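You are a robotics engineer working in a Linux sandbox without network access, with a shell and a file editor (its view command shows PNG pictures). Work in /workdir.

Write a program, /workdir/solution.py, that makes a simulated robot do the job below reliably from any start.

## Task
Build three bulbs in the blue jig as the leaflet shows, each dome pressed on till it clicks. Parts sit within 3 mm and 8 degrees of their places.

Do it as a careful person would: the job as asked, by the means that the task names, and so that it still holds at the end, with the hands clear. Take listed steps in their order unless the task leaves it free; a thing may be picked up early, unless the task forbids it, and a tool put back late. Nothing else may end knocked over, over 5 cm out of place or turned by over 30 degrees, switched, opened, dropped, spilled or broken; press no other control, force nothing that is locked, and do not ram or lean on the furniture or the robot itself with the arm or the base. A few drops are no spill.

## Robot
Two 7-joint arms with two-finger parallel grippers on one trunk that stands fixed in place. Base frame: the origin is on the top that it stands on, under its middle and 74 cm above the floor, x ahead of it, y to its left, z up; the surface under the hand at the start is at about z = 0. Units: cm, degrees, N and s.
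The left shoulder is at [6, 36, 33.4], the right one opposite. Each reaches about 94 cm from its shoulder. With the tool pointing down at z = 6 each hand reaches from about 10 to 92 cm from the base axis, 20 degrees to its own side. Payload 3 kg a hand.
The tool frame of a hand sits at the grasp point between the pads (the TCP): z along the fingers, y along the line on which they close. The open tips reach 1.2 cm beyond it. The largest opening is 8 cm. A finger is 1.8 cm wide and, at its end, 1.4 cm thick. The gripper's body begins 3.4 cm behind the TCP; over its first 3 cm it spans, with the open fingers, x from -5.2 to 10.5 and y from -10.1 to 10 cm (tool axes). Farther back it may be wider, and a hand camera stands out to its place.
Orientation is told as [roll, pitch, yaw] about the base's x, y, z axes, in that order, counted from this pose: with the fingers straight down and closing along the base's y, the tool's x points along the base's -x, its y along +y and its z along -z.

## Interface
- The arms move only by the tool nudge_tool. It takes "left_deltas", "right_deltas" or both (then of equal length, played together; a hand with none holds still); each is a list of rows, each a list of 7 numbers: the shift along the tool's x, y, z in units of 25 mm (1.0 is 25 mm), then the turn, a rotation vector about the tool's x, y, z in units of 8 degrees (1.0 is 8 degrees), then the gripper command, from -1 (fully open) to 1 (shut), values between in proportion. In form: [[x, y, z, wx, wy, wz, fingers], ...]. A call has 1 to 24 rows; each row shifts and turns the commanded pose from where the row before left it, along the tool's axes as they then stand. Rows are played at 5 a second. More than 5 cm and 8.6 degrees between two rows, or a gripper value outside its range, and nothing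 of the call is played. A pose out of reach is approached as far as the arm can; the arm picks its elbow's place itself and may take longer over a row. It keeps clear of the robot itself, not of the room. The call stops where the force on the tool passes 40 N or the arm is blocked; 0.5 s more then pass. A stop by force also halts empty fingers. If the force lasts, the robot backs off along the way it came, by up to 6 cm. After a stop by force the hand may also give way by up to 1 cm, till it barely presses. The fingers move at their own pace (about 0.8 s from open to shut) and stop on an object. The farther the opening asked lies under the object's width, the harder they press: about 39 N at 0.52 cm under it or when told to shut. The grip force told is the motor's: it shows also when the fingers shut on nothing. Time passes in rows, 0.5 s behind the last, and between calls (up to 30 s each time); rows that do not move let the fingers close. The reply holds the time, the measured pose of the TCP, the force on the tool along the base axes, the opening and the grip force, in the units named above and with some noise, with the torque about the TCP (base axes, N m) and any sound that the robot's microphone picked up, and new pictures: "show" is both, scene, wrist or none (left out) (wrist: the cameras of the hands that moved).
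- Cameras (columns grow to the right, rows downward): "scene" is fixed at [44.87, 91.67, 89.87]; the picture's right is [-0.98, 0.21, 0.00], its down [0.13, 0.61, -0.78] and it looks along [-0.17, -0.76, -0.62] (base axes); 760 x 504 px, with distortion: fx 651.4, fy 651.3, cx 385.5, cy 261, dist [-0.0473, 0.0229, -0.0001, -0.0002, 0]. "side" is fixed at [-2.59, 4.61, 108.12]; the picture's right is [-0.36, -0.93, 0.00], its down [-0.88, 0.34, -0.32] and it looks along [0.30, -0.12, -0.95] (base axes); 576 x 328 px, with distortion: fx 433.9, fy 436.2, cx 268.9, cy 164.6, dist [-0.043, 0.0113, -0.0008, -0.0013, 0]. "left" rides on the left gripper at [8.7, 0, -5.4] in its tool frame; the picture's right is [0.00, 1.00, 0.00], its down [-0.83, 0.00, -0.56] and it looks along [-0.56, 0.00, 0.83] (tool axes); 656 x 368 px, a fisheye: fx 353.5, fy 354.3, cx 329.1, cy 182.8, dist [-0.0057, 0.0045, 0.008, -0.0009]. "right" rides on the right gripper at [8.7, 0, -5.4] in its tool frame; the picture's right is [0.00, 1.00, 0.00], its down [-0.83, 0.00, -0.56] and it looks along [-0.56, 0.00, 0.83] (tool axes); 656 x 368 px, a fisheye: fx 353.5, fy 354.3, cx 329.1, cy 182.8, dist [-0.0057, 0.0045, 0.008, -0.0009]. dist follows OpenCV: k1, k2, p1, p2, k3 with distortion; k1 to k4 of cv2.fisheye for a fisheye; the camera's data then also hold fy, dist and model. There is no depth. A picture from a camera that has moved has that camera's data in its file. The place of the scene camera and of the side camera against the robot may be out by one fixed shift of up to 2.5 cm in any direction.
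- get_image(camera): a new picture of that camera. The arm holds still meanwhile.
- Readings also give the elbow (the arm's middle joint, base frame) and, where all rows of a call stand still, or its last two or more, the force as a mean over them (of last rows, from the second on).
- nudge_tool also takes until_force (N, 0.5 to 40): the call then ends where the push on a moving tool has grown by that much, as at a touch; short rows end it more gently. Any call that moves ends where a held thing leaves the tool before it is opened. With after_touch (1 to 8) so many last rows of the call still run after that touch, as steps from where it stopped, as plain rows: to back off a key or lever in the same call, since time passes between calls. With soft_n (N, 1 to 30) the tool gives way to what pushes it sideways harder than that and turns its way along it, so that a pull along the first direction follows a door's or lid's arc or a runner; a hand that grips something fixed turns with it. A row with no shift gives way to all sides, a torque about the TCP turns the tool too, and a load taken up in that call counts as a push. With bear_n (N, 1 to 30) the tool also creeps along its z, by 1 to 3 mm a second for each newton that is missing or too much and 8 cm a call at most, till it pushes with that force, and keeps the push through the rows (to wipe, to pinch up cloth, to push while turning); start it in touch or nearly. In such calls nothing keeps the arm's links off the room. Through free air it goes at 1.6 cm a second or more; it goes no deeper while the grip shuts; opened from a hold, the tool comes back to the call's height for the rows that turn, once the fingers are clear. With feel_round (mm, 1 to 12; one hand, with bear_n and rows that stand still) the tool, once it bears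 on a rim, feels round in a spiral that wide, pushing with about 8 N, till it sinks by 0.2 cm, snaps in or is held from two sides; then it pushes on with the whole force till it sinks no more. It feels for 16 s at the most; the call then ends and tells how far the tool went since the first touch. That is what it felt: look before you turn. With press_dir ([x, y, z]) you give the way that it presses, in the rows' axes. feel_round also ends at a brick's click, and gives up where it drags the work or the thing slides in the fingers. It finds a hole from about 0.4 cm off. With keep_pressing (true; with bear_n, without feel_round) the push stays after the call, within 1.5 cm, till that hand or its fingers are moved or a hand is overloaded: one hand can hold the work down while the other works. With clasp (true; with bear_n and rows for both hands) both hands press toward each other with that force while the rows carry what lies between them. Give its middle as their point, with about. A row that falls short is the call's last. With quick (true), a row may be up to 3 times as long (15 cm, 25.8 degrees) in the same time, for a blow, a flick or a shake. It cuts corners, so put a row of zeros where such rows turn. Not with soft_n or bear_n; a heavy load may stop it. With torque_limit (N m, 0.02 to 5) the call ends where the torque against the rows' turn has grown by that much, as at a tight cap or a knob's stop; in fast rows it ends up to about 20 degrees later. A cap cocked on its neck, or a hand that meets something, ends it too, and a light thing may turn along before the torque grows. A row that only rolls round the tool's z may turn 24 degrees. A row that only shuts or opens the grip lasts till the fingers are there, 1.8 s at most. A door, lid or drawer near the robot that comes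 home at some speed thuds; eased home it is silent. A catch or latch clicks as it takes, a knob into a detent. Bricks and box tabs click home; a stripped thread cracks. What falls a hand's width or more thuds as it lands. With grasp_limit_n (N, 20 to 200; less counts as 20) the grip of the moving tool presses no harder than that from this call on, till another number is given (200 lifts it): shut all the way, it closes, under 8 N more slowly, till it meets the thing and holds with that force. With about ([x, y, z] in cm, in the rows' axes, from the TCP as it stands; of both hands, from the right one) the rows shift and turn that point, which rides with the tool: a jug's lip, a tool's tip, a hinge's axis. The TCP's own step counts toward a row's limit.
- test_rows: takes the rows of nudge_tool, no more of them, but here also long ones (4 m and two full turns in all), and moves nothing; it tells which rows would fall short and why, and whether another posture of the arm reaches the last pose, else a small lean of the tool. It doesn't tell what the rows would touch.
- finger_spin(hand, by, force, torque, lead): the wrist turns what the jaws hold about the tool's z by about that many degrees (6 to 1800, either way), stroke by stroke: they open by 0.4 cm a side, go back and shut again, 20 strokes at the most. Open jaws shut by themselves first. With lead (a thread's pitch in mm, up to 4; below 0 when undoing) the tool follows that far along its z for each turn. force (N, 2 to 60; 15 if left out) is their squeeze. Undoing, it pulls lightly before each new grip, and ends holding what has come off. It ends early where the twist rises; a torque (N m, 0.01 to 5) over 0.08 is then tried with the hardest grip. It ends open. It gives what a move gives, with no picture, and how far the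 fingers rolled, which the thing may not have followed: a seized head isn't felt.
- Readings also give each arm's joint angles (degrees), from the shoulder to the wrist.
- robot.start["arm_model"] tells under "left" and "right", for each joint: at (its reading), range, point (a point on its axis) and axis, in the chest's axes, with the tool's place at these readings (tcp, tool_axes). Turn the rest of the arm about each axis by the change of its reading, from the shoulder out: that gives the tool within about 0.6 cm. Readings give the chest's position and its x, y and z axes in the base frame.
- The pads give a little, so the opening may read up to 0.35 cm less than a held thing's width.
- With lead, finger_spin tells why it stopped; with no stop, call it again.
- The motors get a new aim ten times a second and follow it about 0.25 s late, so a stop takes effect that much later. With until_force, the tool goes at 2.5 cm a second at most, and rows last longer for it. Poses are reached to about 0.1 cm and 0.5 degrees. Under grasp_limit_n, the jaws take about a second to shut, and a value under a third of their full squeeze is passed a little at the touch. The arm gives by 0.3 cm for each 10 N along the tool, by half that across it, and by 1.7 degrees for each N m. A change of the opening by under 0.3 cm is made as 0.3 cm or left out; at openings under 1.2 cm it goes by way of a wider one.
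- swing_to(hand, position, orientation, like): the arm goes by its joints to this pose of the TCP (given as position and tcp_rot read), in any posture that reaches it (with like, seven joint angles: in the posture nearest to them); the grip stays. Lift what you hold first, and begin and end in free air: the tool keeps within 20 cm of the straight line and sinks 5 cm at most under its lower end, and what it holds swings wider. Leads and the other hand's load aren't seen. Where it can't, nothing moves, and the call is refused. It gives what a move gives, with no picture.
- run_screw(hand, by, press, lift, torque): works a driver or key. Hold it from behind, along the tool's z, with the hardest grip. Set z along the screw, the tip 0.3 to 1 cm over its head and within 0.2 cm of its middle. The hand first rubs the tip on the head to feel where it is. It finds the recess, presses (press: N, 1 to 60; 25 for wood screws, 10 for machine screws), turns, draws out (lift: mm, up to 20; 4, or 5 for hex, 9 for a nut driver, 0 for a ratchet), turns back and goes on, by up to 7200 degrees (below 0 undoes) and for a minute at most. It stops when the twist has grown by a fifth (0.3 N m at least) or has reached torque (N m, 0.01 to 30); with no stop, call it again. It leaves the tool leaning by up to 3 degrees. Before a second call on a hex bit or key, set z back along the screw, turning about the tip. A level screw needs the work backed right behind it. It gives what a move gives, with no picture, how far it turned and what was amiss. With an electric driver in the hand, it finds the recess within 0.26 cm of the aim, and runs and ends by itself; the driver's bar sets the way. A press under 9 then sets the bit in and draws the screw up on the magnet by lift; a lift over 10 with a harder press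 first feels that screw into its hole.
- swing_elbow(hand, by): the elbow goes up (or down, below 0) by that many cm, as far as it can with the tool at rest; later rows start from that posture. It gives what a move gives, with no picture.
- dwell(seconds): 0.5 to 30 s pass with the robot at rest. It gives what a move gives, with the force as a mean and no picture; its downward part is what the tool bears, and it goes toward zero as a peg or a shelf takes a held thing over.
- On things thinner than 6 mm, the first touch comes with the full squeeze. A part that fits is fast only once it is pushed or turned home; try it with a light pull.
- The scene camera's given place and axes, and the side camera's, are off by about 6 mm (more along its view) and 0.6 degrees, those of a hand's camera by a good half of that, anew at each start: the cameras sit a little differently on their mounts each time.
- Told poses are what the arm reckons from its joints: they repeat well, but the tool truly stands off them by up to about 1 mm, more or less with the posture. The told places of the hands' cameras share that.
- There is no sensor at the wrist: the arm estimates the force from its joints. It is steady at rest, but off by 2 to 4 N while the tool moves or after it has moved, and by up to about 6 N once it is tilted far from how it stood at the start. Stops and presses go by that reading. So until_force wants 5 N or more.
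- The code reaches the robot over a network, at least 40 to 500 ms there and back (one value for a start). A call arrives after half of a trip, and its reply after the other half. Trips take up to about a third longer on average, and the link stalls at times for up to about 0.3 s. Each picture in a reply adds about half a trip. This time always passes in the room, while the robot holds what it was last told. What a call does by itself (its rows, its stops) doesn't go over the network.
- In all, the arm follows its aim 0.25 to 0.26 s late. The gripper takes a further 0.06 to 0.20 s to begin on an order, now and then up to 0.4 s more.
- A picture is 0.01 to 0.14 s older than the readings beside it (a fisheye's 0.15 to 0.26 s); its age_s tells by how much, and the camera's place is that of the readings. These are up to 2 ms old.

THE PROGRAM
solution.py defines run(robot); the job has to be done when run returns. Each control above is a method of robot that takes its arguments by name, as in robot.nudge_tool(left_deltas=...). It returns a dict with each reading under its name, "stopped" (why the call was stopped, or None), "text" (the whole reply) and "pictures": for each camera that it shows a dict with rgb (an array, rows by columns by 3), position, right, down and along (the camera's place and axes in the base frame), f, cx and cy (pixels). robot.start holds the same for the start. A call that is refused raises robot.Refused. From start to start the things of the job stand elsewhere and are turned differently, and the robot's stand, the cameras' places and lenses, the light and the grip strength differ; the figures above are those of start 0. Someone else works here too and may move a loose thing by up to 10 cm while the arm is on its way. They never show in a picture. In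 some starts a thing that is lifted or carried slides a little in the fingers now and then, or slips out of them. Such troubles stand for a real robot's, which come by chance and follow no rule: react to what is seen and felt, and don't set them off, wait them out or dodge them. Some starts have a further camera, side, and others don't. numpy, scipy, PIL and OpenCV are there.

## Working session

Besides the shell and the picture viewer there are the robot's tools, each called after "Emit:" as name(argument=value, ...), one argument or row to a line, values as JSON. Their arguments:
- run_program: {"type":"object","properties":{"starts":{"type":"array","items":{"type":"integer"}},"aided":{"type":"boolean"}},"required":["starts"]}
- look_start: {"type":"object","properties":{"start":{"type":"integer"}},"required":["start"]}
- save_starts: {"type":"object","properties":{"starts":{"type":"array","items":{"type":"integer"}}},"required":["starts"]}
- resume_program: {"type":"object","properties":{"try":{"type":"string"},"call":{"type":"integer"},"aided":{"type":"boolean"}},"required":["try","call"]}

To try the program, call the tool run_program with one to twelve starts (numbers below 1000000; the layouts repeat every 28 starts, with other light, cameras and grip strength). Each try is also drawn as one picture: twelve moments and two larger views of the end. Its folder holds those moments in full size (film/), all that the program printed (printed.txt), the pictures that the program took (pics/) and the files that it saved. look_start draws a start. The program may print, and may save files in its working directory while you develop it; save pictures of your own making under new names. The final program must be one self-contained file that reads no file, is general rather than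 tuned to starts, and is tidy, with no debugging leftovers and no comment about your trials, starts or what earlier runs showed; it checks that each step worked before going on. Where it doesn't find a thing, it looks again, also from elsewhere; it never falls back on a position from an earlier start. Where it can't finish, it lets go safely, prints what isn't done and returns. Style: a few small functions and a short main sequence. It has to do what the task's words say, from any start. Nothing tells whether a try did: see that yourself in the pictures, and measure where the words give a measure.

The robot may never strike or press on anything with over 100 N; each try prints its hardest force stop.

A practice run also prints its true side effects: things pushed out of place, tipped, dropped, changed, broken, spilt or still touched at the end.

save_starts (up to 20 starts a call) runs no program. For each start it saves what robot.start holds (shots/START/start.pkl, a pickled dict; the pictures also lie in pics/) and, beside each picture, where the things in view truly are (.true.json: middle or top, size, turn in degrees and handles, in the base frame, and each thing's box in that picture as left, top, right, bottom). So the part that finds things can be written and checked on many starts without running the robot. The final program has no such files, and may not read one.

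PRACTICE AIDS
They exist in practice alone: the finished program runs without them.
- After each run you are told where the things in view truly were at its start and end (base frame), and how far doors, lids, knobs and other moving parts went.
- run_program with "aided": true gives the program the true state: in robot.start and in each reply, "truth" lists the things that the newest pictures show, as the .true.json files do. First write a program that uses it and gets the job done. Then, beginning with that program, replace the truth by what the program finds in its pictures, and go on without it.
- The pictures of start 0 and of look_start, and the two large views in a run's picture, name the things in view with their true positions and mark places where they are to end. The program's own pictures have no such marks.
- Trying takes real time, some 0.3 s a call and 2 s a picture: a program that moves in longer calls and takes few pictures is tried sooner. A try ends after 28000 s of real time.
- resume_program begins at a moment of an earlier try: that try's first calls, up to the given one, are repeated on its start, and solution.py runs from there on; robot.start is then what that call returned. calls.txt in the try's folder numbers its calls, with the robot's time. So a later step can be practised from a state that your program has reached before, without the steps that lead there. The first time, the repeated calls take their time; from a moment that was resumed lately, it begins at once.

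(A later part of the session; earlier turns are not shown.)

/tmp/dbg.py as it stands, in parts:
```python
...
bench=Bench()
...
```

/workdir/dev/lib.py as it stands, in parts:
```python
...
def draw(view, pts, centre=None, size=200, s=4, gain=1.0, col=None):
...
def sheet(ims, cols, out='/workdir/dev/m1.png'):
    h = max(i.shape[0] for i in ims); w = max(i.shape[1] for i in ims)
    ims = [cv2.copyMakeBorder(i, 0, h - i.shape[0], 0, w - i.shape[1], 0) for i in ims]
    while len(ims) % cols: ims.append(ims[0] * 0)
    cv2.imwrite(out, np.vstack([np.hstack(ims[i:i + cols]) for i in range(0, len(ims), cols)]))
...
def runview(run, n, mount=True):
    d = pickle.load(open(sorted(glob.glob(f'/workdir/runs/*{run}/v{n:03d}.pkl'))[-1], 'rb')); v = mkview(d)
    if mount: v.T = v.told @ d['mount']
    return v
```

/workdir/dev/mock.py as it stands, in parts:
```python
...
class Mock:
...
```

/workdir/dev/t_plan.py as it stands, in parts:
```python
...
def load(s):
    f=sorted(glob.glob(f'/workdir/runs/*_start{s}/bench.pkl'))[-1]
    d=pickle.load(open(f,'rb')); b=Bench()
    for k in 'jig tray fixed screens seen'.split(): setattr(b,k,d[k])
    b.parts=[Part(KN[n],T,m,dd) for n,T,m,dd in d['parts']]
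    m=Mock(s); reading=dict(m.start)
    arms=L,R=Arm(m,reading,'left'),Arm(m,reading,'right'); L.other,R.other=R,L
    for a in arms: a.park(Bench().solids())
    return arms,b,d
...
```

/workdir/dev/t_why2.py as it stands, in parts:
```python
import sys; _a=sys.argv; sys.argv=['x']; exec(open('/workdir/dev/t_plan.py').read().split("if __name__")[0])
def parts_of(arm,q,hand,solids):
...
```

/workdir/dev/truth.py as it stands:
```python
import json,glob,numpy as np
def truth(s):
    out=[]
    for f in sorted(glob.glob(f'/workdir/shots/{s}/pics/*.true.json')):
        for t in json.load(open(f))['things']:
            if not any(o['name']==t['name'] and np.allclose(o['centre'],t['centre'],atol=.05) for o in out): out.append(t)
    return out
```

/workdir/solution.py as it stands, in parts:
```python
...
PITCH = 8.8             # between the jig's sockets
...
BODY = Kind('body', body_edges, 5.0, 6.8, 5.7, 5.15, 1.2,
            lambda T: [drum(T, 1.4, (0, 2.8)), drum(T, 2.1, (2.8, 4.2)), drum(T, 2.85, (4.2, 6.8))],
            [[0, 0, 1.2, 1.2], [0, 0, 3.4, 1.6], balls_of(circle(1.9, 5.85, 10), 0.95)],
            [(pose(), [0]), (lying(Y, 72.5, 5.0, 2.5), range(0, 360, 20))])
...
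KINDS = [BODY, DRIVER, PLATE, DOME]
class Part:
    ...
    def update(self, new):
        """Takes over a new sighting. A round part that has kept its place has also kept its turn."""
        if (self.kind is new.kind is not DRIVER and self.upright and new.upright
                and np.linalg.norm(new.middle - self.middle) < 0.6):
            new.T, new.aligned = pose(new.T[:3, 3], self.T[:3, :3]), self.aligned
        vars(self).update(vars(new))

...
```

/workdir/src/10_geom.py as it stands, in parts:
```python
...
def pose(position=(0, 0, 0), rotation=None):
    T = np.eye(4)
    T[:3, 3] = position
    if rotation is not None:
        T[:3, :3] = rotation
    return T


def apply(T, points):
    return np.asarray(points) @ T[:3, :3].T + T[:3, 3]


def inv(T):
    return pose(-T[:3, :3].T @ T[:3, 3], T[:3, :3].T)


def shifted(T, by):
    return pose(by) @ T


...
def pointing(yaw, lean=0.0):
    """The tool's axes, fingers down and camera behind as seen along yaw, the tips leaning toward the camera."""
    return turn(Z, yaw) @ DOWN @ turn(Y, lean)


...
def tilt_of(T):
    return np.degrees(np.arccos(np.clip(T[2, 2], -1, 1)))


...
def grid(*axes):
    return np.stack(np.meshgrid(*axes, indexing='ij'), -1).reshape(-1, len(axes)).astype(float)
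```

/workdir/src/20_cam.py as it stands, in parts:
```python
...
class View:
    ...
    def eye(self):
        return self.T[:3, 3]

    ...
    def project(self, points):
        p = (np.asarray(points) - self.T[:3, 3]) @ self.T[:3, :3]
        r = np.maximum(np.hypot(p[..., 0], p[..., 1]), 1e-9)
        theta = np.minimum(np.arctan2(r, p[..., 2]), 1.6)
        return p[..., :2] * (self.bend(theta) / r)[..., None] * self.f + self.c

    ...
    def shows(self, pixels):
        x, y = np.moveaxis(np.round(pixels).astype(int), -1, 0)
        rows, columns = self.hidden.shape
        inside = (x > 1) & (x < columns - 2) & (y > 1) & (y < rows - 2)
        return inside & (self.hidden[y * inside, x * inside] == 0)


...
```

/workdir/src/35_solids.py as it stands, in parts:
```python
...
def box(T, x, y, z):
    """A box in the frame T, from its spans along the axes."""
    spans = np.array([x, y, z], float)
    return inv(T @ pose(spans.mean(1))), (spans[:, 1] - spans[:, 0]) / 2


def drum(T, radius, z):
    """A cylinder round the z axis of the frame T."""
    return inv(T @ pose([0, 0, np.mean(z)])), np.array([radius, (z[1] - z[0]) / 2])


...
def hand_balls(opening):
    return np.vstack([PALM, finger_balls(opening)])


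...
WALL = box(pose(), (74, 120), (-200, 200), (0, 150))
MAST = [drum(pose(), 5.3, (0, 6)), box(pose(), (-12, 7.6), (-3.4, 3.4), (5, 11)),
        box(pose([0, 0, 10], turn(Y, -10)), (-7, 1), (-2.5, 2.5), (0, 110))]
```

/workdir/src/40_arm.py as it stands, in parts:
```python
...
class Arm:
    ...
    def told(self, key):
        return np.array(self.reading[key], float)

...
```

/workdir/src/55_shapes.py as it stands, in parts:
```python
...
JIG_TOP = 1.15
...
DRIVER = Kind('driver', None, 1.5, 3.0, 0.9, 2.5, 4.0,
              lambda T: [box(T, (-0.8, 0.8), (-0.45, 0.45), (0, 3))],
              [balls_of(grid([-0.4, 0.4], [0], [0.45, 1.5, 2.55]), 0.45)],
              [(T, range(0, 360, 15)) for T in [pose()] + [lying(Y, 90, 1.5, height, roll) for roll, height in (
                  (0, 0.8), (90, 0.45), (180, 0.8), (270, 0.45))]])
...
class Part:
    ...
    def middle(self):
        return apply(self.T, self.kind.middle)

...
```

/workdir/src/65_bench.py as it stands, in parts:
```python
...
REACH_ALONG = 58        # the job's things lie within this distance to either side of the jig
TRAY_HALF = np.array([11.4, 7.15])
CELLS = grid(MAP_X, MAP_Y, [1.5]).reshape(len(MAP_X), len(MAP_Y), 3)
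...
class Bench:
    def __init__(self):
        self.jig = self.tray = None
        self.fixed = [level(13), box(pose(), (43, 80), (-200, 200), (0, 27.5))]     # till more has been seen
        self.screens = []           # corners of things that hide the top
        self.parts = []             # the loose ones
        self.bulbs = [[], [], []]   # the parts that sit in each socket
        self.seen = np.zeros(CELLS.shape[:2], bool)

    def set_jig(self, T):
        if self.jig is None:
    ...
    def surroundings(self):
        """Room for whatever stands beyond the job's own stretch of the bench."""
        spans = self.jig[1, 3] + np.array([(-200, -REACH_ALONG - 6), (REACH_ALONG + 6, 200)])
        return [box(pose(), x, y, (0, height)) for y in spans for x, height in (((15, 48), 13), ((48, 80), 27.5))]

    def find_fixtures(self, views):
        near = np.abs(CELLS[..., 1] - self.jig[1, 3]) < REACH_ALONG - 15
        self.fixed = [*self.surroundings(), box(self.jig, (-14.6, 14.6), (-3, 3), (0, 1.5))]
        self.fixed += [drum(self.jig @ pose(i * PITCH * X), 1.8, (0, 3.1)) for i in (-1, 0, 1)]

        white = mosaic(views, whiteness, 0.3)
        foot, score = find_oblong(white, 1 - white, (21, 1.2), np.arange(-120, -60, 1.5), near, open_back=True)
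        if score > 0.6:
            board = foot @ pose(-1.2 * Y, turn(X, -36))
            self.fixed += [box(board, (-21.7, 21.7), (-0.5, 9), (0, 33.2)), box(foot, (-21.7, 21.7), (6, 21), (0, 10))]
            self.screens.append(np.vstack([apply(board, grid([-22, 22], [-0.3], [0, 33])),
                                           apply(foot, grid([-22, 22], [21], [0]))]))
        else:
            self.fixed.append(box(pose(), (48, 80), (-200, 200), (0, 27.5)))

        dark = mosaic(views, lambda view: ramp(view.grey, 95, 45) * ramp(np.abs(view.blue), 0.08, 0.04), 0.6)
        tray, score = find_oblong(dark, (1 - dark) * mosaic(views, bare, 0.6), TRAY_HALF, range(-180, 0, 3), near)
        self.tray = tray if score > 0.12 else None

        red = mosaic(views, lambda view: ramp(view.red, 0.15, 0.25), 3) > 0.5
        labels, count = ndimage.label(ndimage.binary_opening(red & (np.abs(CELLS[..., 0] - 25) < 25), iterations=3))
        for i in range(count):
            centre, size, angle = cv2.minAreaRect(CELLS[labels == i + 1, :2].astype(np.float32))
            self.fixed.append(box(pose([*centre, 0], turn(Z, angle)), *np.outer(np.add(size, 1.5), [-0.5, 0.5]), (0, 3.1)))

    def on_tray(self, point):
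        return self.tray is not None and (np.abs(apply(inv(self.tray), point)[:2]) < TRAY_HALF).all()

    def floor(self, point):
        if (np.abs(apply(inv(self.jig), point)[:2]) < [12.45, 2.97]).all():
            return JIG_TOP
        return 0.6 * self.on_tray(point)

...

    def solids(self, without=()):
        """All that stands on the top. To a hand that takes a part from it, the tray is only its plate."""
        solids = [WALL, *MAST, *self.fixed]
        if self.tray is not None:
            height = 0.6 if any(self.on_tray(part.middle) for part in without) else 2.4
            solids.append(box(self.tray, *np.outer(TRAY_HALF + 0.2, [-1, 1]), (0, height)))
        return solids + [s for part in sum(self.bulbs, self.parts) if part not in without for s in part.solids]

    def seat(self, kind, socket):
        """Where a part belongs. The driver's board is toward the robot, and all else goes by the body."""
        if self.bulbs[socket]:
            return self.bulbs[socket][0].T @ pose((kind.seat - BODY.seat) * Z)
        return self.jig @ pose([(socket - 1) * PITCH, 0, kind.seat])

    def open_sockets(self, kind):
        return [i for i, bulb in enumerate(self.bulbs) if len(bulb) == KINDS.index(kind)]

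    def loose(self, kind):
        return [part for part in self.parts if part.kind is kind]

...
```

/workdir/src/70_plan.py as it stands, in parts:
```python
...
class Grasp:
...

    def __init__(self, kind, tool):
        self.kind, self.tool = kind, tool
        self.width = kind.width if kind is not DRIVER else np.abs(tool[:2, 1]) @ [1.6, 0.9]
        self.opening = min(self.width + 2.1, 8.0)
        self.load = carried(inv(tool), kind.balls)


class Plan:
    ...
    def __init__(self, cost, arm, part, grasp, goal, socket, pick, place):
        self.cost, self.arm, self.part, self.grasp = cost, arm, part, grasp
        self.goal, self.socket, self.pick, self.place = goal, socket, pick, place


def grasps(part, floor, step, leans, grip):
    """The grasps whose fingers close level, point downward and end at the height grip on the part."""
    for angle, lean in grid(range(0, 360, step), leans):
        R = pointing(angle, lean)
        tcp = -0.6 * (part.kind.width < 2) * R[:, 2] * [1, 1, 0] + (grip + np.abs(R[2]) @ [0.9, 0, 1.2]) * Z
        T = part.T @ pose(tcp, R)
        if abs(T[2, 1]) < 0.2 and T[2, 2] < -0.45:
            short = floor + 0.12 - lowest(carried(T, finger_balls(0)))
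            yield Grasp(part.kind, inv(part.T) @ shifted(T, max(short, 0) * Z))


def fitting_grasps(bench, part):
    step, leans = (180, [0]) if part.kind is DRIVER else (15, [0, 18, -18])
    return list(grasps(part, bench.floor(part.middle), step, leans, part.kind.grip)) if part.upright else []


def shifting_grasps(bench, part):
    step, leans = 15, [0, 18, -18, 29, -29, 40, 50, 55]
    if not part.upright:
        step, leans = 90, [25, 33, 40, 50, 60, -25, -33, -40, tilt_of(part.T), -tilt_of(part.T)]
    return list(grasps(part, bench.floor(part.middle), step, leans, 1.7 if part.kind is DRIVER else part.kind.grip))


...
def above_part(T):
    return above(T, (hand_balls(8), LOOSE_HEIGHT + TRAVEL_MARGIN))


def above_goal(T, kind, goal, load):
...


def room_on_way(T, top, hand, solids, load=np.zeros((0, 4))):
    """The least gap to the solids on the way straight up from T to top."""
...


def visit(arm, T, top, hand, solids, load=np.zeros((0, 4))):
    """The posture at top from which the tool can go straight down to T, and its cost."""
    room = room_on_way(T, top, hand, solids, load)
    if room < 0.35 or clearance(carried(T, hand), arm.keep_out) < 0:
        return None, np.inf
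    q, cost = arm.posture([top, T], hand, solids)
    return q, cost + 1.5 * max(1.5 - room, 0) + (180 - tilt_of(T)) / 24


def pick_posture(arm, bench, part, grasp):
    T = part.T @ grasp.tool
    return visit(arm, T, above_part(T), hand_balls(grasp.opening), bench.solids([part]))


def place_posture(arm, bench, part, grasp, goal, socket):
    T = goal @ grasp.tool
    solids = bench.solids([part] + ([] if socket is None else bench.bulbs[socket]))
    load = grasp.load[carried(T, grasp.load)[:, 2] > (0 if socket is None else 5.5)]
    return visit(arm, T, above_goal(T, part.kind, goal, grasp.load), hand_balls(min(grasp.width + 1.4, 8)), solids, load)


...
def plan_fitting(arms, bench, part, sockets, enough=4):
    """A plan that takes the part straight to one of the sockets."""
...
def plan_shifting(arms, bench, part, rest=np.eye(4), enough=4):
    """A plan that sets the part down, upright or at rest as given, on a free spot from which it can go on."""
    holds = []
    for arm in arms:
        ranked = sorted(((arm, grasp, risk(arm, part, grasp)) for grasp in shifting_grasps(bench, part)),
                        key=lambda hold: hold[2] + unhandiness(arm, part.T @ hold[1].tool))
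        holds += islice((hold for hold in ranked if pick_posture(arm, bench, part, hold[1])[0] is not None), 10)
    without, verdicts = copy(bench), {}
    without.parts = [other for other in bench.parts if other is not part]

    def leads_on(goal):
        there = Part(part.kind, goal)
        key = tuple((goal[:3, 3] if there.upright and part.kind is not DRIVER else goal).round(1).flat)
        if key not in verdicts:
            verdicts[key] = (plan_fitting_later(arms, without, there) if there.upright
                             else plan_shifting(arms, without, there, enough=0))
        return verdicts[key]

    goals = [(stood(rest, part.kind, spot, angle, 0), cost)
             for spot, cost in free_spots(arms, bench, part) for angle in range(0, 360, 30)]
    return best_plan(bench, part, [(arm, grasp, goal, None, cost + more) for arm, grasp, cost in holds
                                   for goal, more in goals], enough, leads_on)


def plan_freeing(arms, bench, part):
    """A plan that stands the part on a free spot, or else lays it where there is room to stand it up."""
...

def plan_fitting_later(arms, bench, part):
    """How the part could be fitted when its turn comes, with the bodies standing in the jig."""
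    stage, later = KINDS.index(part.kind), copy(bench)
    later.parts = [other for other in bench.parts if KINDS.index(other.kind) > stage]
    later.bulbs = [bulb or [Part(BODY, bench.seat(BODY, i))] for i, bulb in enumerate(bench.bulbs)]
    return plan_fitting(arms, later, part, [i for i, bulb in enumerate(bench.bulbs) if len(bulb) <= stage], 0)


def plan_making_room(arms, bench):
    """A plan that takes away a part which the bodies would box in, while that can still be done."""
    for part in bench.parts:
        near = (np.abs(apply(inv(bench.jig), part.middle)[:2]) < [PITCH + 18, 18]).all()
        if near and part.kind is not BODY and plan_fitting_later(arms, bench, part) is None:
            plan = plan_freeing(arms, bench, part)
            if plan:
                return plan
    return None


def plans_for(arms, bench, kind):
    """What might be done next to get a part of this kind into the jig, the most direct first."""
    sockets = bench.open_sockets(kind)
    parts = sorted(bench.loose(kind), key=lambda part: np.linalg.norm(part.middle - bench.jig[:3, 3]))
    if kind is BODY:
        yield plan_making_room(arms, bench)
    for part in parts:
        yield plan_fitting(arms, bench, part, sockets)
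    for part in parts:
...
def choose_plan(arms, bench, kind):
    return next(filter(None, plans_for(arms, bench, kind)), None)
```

View /workdir/dev/m1.png

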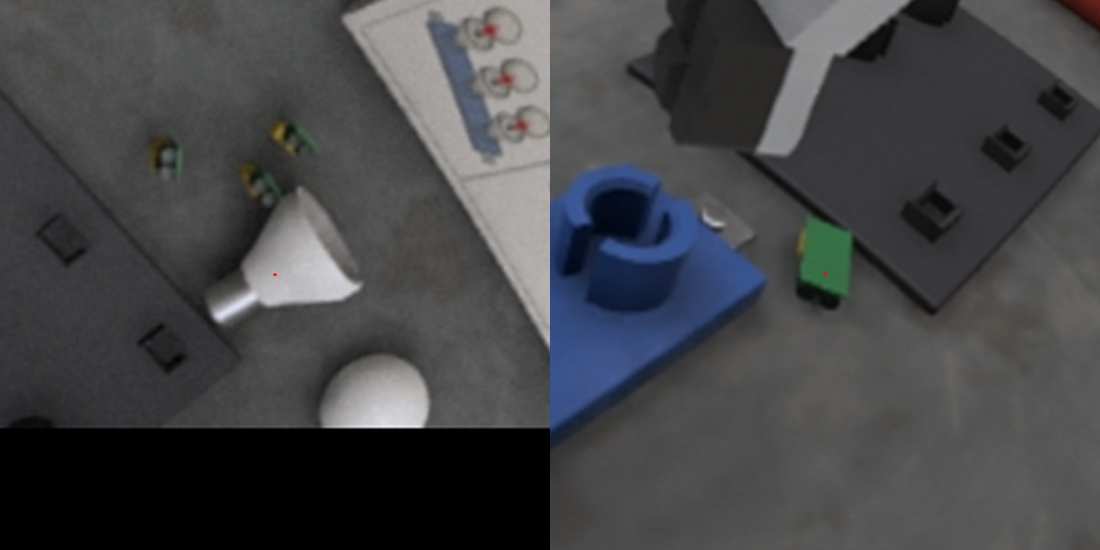

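```bash
cd /workdir && python3 - <<'EOF'
p='/workdir/src/65_bench.py'; s=open(p).read()
s=s.replace("""        self.fixed = [*self.surroundings(), box(self.jig, (-14.6, 14.6), (-3, 3), (0, 1.5))]
""","""        self.fixed = [*self.surroundings(), box(self.jig, (-12.5, 12.5), (-3, 3), (0, JIG_TOP)),
                      box(self.jig, (-14.6, 14.6), (-1.2, 1.2), (0, 1.5))]
""")
old=s[s.index("    def solids(self, without=()):"):s.index("    def seat(self")]
new='''    def solids(self, without=()):
        """All that stands on the top. To a hand that takes a low part from it, the tray is only its plate."""
        solids = [WALL, *MAST, *self.fixed]
        if self.tray is not None:
            solids.append(box(self.tray, *np.outer(TRAY_HALF + 0.1, [-1, 1]), (0, 0.6)))
            if not any(self.on_tray(part.middle) and part.middle[2] < 2 for part in without):
                solids.append(box(self.tray, *np.outer(TRAY_HALF - 1, [-1, 1]), (0, 2.4)))
        return solids + [s for part in sum(self.bulbs, self.parts) if part not in without for s in part.solids]

'''
s=s.replace(old,new)
s=s.replace("""        self.seen = np.zeros(CELLS.shape[:2], bool)
""","""        self.seen = np.zeros(CELLS.shape[:2], bool)
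        self.margin = 0.35          # the least gap between a hand at work and the things round it
""")
open(p,'w').write(s)
p='/workdir/src/70_plan.py'; s=open(p).read()
s=s.replace('''def grasps(part, floor, step, leans, grip):
    """The grasps whose fingers close level, point downward and end at the height grip on the part."""
    for angle, lean in grid(range(0, 360, step), leans):
        R = pointing(angle, lean)
''','''def grasps(part, floor, step, leans):
    """The grasps whose fingers close level and point downward."""
    for angle, lean in grid(range(0, 360, step), leans):
        R, grip = pointing(angle, lean), part.kind.grip - abs(lean) / 60 * (part.kind is DRIVER)
''')
s=s.replace("step, leans, part.kind.grip))","step, leans))").replace("step, leans, 1.7 if part.kind is DRIVER else part.kind.grip))","step, leans))")
s=s.replace("def visit(arm, T, top, hand, solids, load","def visit(arm, T, top, hand, solids, margin, load").replace("if room < 0.35 or","if room < margin or")
s=s.replace("hand_balls(grasp.opening), bench.solids([part]))","hand_balls(grasp.opening), bench.solids([part]), bench.margin)")
s=s.replace("""    return visit(arm, T, above_goal(T, part.kind, goal, grasp.load), hand_balls(min(grasp.width + 1.4, 8)), solids, load)
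""","""    top, hand = above_goal(T, part.kind, goal, grasp.load), hand_balls(min(grasp.width + 1.4, 8))
    return visit(arm, T, top, hand, solids, bench.margin, load)
""")
s=s.replace('''    return next(filter(None, plans_for(arms, bench, kind)), None)
''','''    """The most direct plan that leaves room to spare, or else one that doesn't."""
    for bench.margin in (0.35, 0.05):
        plan = next(filter(None, plans_for(arms, bench, kind)), None)
        if plan:
            return plan
    return None
''')
open(p,'w').write(s)
p='/workdir/dev/t_plan.py'; s=open(p).read()
s=s.replace("    m=Mock(s);","    if abs(b.fixed[4][1][0]-14.6)<.01: b.fixed[4:5]=[box(b.jig, (-12.5, 12.5), (-3, 3), (0, JIG_TOP)),box(b.jig, (-14.6, 14.6), (-1.2, 1.2), (0, 1.5))]\n    m=Mock(s);")
open(p,'w').write(s)
EOF
export OMP_NUM_THREADS=1 OPENBLAS_NUM_THREADS=1; (timeout 570 python3 dev/t_plan.py 69 74 > /tmp/a.txt 2>&1 &  timeout 570 python3 dev/t_plan.py 79 65 > /tmp/b.txt 2>&1; wait); cat /tmp/a.txt /tmp/b.txt | sort -n
```

```text
9 -13.0 boL1 boR2 boL1 drR3 drR4 dr[26 35]>[12 13]R7/18 drL5 plL1 plL7/18 plR4 doL2 doL4/18 doR4 5s
13 -38.0 do[20 -43]>[46 -68]R8/18 dr[45 -13]>[46 6]R4 boL4/18 boR5 dr[40 -9]>[16 12]R3 do[40 -28]>[12 -12]L3 dr[42 -13]>[20 -86]R5 bo[41 -17]>[44 -4]R7/40 boR4 drL4 drR5 drR7 plR5 plR4 plR4 doR5 doR7 doR4 14s
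18 -58.0 dr[30 -53]>[38 -78]R7 dr[29 -48]>[32 -88]R7 dr[22 -32]>[28 -80]R14/18 boR3 boR6 boR8/18 drR2 drR5 drR5 plR3 plR4 plR4 doR2 doR5 doR5 6s
23 -3.0 dr[22 3]>[42 1]R5 boR3 boL2 do[44 -10]>[12 13]R3 bo[37 -9]>[42 -9]R6/25 boR1 drL1 drL4 pl[23 -23]>[28 -27]L5 pl[17 -7]>[14 -13]L3 FAIL driver[32. 13.] socks[2] plL2 plL2 plR9/18 doR2 doL1 doR4 8s
```

```bash
cd /workdir && cat > /tmp/m.py <<'EOF'
exec(open('/workdir/dev/lib.py').read())
d=pickle.load(open(glob.glob('/workdir/runs/*start79/bench.pkl')[0],'rb')); J=d['jig']
ims=[]
for k in range(2,9):
    v=runview('start79',k); v.T=v.told@d['mounts'][v.d['arm']=='right']
    c=apply(J,[-13.5,0,0.3])
    if v.shows(v.project(c)) and v.eye[2]<35:
        pts=apply(J,np.vstack([grid(np.linspace(-14.4,-12.45,6),[-1,1],[z]) for z in (0,)]))
        ims.append(draw(v,[pts,apply(J,grid([-14.4],[-1,0,1],[0.3,0.6]))],size=110,s=3.6,centre=c))
sheet(ims,3)
EOF
python3 /tmp/m.py
```

```text
(no output)
```

View /workdir/dev/m1.png

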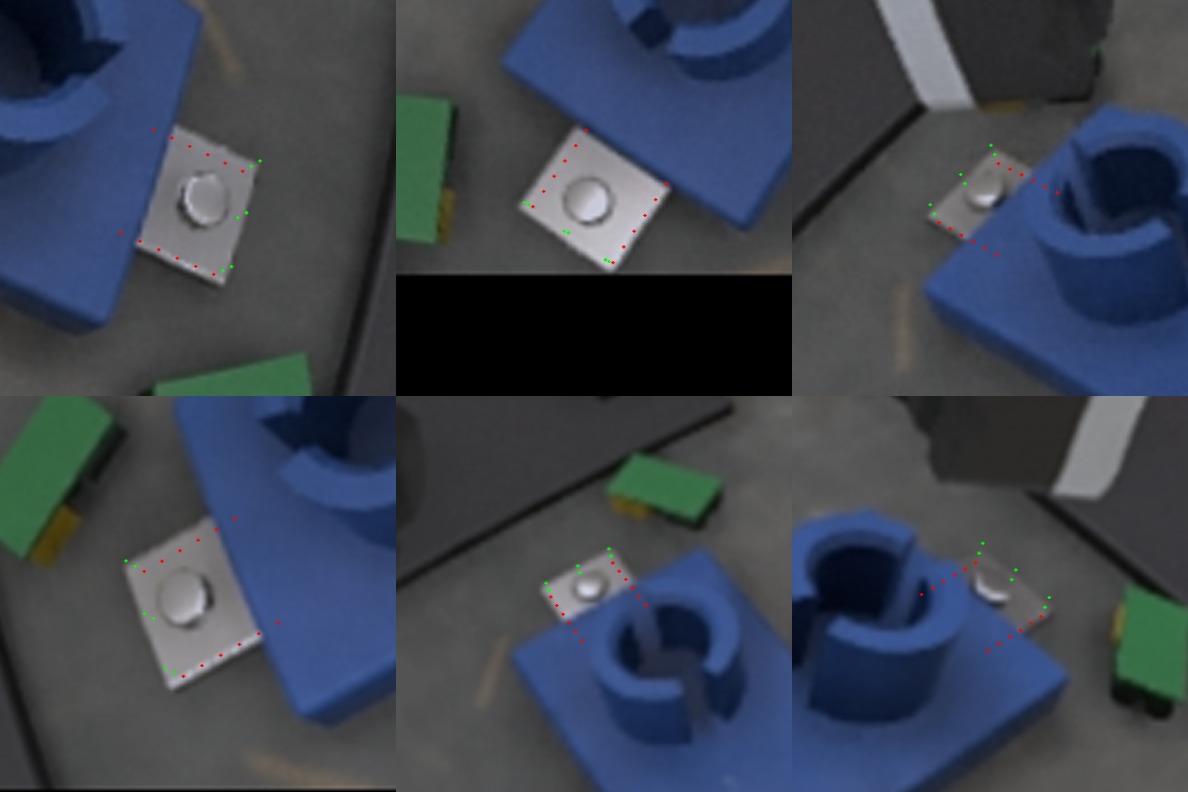

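```bash
cd /workdir && python3 - <<'EOF'
p='/workdir/src/65_bench.py'; s=open(p).read()
s=s.replace("""        self.fixed = [*self.surroundings(), box(self.jig, (-12.5, 12.5), (-3, 3), (0, JIG_TOP)),
                      box(self.jig, (-14.6, 14.6), (-1.2, 1.2), (0, 1.5))]
""","""        self.fixed = [*self.surroundings(), box(self.jig, (-12.5, 12.5), (-3, 3), (0, JIG_TOP))]
        self.fixed += [drum(self.jig @ pose(x * X), 0.5, (0, 0.55)) for x in (-13.55, 13.55)]
""")
open(p,'w').write(s)
p='/workdir/src/70_plan.py'; s=open(p).read()
s=s.replace("def __init__(self, kind, tool):","def __init__(self, kind, tool, play):").replace("min(self.width + 2.1, 8.0)","min(self.width + play, 8.0)")
s=s.replace("def grasps(part, floor, step, leans):","def grasps(bench, part, step, leans):").replace("short = floor + 0.12 -","short = bench.floor(part.middle) + 0.2 -")
s=s.replace("shifted(T, max(short, 0) * Z))","shifted(T, max(short, 0) * Z), 0.7 + 4 * bench.margin)")
s=s.replace("grasps(part, bench.floor(part.middle), step, leans)","grasps(bench, part, step, leans)")
open(p,'w').write(s)
p='/workdir/dev/t_plan.py'; s=open(p).read()
s=s.replace("box(b.jig, (-14.6, 14.6), (-1.2, 1.2), (0, 1.5))]","*[drum(b.jig @ pose(x * X), 0.5, (0, 0.55)) for x in (-13.55, 13.55)]]")
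open(p,'w').write(s)
EOF
export OMP_NUM_THREADS=1 OPENBLAS_NUM_THREADS=1; timeout 570 python3 dev/t_plan.py 79
```

```text
23 -3.0 dr[22 3]>[42 1]R5 boR3 boL2 do[44 -10]>[12 13]R3 bo[37 -9]>[42 -9]R6/25 boR1 drL1 drL4 pl[23 -23]>[28 -27]L4 pl[17 -7]>[14 -13]L3 FAIL driver[32. 13.] socks[2] plL2 plL2 plR9/18 doR2 doL1 doR4 11s
```

```bash
cd /workdir && cat > /tmp/m.py <<'EOF'
import sys; _a=sys.argv; sys.argv=['x']; exec(open('/workdir/dev/t_plan.py').read().split("if __name__")[0])
for s,xy in ((79,(32,13)),):
    arms,b,d=load(s); b.margin=.05
    part=min(b.parts,key=lambda p:np.linalg.norm(p.middle[:2]-xy))
    b.parts=[part]
    for g in shifting_grasps(b,part):
        T=part.T@g.tool; hand=hand_balls(g.opening); sol=b.solids([part])
        r=[room_on_way(T,above_part(T),hand,[x]) for x in sol]; i=int(np.argmin(r))
        print(round(180-tilt_of(g.tool)),round(np.degrees(np.arcsin(-T[2,0]))),T[:3,3],round(r[i],2),inv(sol[i][0])[:3,3].round(),sol[i][1].round(1),[pick_posture(a,b,part,g)[1].__round__(1) for a in arms])
EOF
python3 /tmp/m.py | sed 's/np.float64//g'
```

```text
33 -57 [33.24 10.89  1.52] -0.48 [29.  6.  2.] [1.8 1.6] [inf, inf]
40 -50 [33.18 10.99  1.57] -0.64 [29.  6.  2.] [1.8 1.6] [inf, inf]
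90 0 [32.44 12.22  1.45] 0.58 [29. -3.  1.] [12.5  3.   0.6] [(3.0), (2.6)]
33 57 [33.24 10.89  1.52] -4.41 [97.  0. 75.] [ 23. 200.  75.] [inf, inf]
40 50 [33.18 10.99  1.57] -3.1 [97.  0. 75.] [ 23. 200.  75.] [inf, inf]
50 40 [33.08 11.16  1.6 ] -1.19 [97.  0. 75.] [ 23. 200.  75.] [inf, inf]
60 30 [32.95 11.38  1.61] -0.02 [29. -3.  1.] [12.5  3.   0.6] [inf, inf]
90 0 [32.44 12.22  1.45] 0.58 [29. -3.  1.] [12.5  3.   0.6] [(3.4), (2.1)]
```

```bash
cd /workdir && python3 - <<'EOF'
p='/workdir/src/70_plan.py'; s=open(p).read()
s=s.replace("""    without, verdicts = copy(bench), {}
    without.parts = [other for other in bench.parts if other is not part]
""","""    without, verdicts = bench.but(margin=ROOMY, parts=[other for other in bench.parts if other is not part]), {}
""")
old=s[s.index("def plan_fitting_later("):]
new='''def plan_fitting_later(arms, bench, part):
    """How the part could be fitted when its turn comes, with the bodies standing in the jig."""
    stage = KINDS.index(part.kind)
    later = bench.but(parts=[other for other in bench.parts if KINDS.index(other.kind) > stage],
                      bulbs=[bulb or [Part(BODY, bench.seat(BODY, i))] for i, bulb in enumerate(bench.bulbs)])
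    return plan_fitting(arms, later, part, [i for i, bulb in enumerate(bench.bulbs) if len(bulb) <= stage], 0)


def plans_for(arms, bench, kind):
    """What might be done next to get a part of this kind into the jig, the most fitting first."""
    sockets, benches = bench.open_sockets(kind), (bench, bench.but(margin=TIGHT))
    others = [part for part in bench.parts if part.kind is not kind]
    for part in others if kind is BODY else []:      # what the bodies would box in is taken away beforehand
        near = (np.abs(apply(inv(bench.jig), part.middle)[:2]) < [PITCH + 18, 18]).all()
        if near and not plan_fitting_later(arms, bench, part):
            yield from (plan_freeing(arms, b, part) for b in benches)
    parts = sorted(bench.loose(kind), key=lambda part: np.linalg.norm(part.middle - bench.jig[:3, 3]))
    yield from (plan_fitting(arms, bench, part, sockets) for part in parts)
    wanted = np.array([part.middle for part in parts] + [bench.seat(BODY, i)[:3, 3] for i in sockets])
    away = {part: np.linalg.norm(wanted - part.middle, axis=1).min() for part in others if not part.moved}
    in_the_way = [part for part in sorted(away, key=away.get) if away[part] < 14]
    yield from (plan_freeing(arms, b, part) for b in benches for part in parts + in_the_way)


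def choose_plan(arms, bench, kind):
    return next(filter(None, plans_for(arms, bench, kind)), None)
'''
s=s.replace(old,new)
open(p,'w').write(s)
p='/workdir/src/65_bench.py'; s=open(p).read()
s=s.replace("""        self.margin = 0.35          # the least gap between a hand at work and the things round it
""","""        self.margin = ROOMY

    def but(self, **changes):
        other = copy(self)
        vars(other).update(changes)
        return other
""")
s=s.replace("TRAY_HALF = np","ROOMY, TIGHT = 0.35, 0.05       # gaps between a hand at work and the things round it\nTRAY_HALF = np")
open(p,'w').write(s)
EOF
export OMP_NUM_THREADS=1 OPENBLAS_NUM_THREADS=1; (timeout 570 python3 dev/t_plan.py 69 > /tmp/a.txt 2>&1 &  timeout 570 python3 dev/t_plan.py 79 > /tmp/b.txt 2>&1; wait); cat /tmp/a.txt /tmp/b.txt | sort -n; sed -n 1,200p runs/006_start0/solution.py | grep -n "def run" -A60 | cut -c1-200 | head -70
```

```text
13 -38.0 do[20 -43]>[46 -68]R8/18 dr[45 -13]>[46 6]R4 boL4/18 boR5 dr[40 -9]>[16 12]R3 do[40 -28]>[12 -12]L3 FAIL body[ 41. -17.] socks[2] drL4 drR5 drR7 plR5 plR4 plR4 doR5 doR7 doR4 12s
23 -3.0 dr[22 3]>[42 1]R5 dr[32 13]>[47 22]R5/90 dr[46 21]>[46 -39]R11/60 boR3 boL2 do[44 -10]>[12 13]R3 bo[37 -9]>[42 -9]R6/25 boR1 drL1 drR2 drL4 plL2 plL3 plR9/18 doR2 doL1 doR4 10s
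```

```bash
cd /workdir && python3 - <<'EOF'
p='/workdir/src/70_plan.py'; s=open(p).read()
s=s.replace("def grasps(bench, part, step, leans):","def grasps(bench, part, step, leans, play=2.1):").replace(", 0.7 + 4 * bench.margin)",", play)")
s=s.replace("""    return list(grasps(bench, part, step, leans))


def above(""","""    return [grasp for play in ((2.1,) if bench.margin == ROOMY else (2.1, 0.9)) for grasp in grasps(bench, part, step, leans, play)]


def above(""")
open(p,'w').write(s)
EOF
export OMP_NUM_THREADS=1 OPENBLAS_NUM_THREADS=1; (timeout 570 python3 dev/t_plan.py 69 > /tmp/a.txt 2>&1 &  timeout 570 python3 dev/t_plan.py 79 > /tmp/b.txt 2>&1; wait); cat /tmp/a.txt /tmp/b.txt | sort -n; cat runs/006_start0/printed.txt | cut -c1-170 | head -48
```

```text
13 -38.0 do[20 -43]>[46 -68]R8/18 dr[45 -13]>[46 6]R4 boL4/18 boR5 dr[40 -9]>[16 12]R3 do[40 -28]>[12 -12]L3 dr[42 -13]>[20 -86]R5 bo[41 -17]>[44 -4]R7/40 boR4 drL4 drR5 drR7 plR5 plR4 plR4 doR5 doR7 doR4 18s
23 -3.0 dr[22 3]>[42 1]R5 dr[32 13]>[47 22]R5/90 dr[46 21]>[46 -39]R11/60 boR3 boL2 do[44 -10]>[12 13]R3 bo[37 -9]>[42 -9]R6/25 boR1 drL1 drR2 drL4 plL2 plL3 plR9/18 doR2 doL1 doR4 13s
    b_pre [(' body', [19.4, -9.3, 3.4], -141.0, 0)]
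    b_at [(' body', [19.4, -9.3, 3.4], -141.0, 0)]
closed [19.43 -9.38  6.37] [-0.1, -0.4, 0.4] w 5.66 22.6 False {}
    b_held [(' body', [19.3, -9.2, 8.0], -141.0, 0)]
    b_hover [(' body', [29.1, -13.0, 7.2], -90.0, 0)]
body in [ 29.24 -12.97   7.55] [0.4, -1.6, 2.0] w 5.66 22.0 True {}
    b_done [(' body', [29.2, -13.0, 4.6], -90.0, 0)]
closed [29.39 19.56  4.22] [0.3, 0.7, 0.6] w 0.82 17.9 False {}
    d_hover [('river', [29.1, -13.1, 9.9], -90.0, 2), (' body', [29.2, -13.0, 4.6], -90.0, 0)]
driver in [ 29.15 -13.05   8.36] [-1.5, -1.8, 0.4] w 0.82 18.3 False {}
    d_in [('river', [29.1, -13.1, 6.2], -90.0, 2), (' body', [29.1, -13.0, 4.6], -90.0, 3)]
open [ 29.13 -13.06   8.36] [-1.9, -2.0, 0.1] w 1.21 0.1 False {}
    d_open [('river', [29.2, -13.0, 5.5], -90.0, 0), (' body', [29.2, -13.0, 4.6], -90.0, 0)]
touch [ 29.19 -13.11   8.16] [0.1, 0.8, 0.9] w 0.12 0.1 True {}
    d_done [('river', [29.2, -13.0, 5.5], -90.0, 0), (' body', [29.2, -13.0, 4.6], -90.0, 0)]
    p_pre [('plate', [15.1, -62.6, 0.7], 139.0, 0)]
    p_at [('plate', [15.1, -62.6, 0.7], 139.0, 0)]
closed [ 15.04 -62.56   1.54] [-0.3, -0.2, 1.2] w 1.09 25.1 False {}
    p_held [('plate', [15.2, -62.7, 12.3], 139.0, 0)]
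    p_hover [('river', [29.2, -13.0, 5.5], -90.0, 0), (' body', [29.2, -13.0, 4.6], -90.0, 0), ('plate', [29.3, -13.0, 11.7], -151.0, 0)]
    p_low [('river', [29.2, -13.0, 5.5], -90.0, 0), (' body', [29.2, -13.0, 4.6], -90.0, 0), ('plate', [29.3, -13.0, 9.2], -151.0, 0)]
plate in [ 29.2  -13.04   8.61] [0.3, 0.0, 1.6] w 1.09 25.5 True {}
    p_in [('river', [29.2, -13.0, 5.5], -90.0, 0), (' body', [29.2, -13.0, 4.6], -90.0, 0), ('plate', [29.3, -13.0, 7.8], -151.0, 0)]
open [ 29.2  -13.04   8.61] [0.2, 0.1, 0.9] w 1.6 0.1 False {}
    p_done [('river', [29.2, -13.0, 5.5], -90.0, 0), (' body', [29.2, -13.0, 4.6], -90.0, 0), ('plate', [29.3, -13.0, 7.8], -151.0, 0)]
    m_pre [(' dome', [34.9, -53.4, 2.1], -72.0, 0)]
    m_at [(' dome', [34.9, -53.4, 2.1], -72.0, 0)]
closed [ 34.95 -53.46   1.47] [-0.3, 0.2, 1.2] w 5.58 22.9 False {}
    m_held [(' dome', [34.8, -53.3, 13.6], -72.0, 0)]
    m_hover [('river', [29.2, -13.0, 5.5], -90.0, 0), (' body', [29.2, -13.0, 4.6], -90.0, 0), ('plate', [29.3, -13.0, 7.8], -151.0, 0), (' dome', [29.1, -13.0, 12.6], -7
dome on [ 29.23 -13.06   9.2 ] [0.1, 0.8, 1.0] w 5.58 22.3 True {}
    m_in [('river', [29.2, -13.0, 5.5], -90.0, 1), (' body', [29.2, -13.0, 4.6], -90.0, 1), ('plate', [29.2, -13.0, 7.8], -151.0, 1), (' dome', [29.1, -13.1, 9.8], -72.0,
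    m_set [('river', [29.2, -13.0, 5.5], -90.0, 0), (' body', [29.2, -13.1, 4.6], -90.0, 0), ('plate', [29.3, -13.1, 7.8], -151.0, 0), (' dome', [29.2, -13.1, 9.5], -72.0
press [ 29.2  -13.03  12.79] [-0.8, -0.1, 2.2] w 0.0 30.3 True {}
    m_pr6 [('river', [29.2, -13.0, 5.5], -90.0, 0), (' body', [29.2, -13.1, 4.6], -90.0, 0), ('plate', [29.3, -13.1, 7.8], -151.0, 0), (' dome', [29.2, -13.1, 9.5], -72.0
press [ 29.22 -12.98  12.81] [-0.7, -0.4, 2.7] w 0.0 30.5 True {}
    m_pr12 [('river', [29.2, -13.0, 5.5], -90.0, 0), (' body', [29.2, -13.0, 4.6], -90.0, 0), ('plate', [29.3, -13.1, 7.8], -151.0, 0), (' dome', [29.2, -13.1, 9.5], -72.
press [ 29.25 -13.04  12.71] [0.2, -0.3, -0.1] w 0.0 30.6 True {'heard': 'snap'}
    m_pr20 [('river', [29.2, -13.0, 5.5], -90.0, 0), (' body', [29.2, -13.0, 4.6], -90.0, 0), ('plate', [29.3, -13.1, 7.8], -151.0, 0), (' dome', [29.2, -13.0, 9.4], -72.
press [ 29.29 -12.99  12.67] [-0.2, 0.2, 4.2] w 0.0 29.6 True {}
    m_pr30 [('river', [29.2, -13.0, 5.5], -90.0, 0), (' body', [29.2, -13.0, 4.6], -90.0, 0), ('plate', [29.3, -13.1, 7.8], -151.0, 0), (' dome', [29.2, -13.0, 9.4], -72.
    m_done [('river', [29.2, -13.0, 5.5], -90.0, 0), (' body', [29.2, -13.0, 4.6], -90.0, 0), ('plate', [29.3, -13.1, 7.8], -151.0, 0), (' dome', [29.2, -13.0, 9.4], -72.
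```

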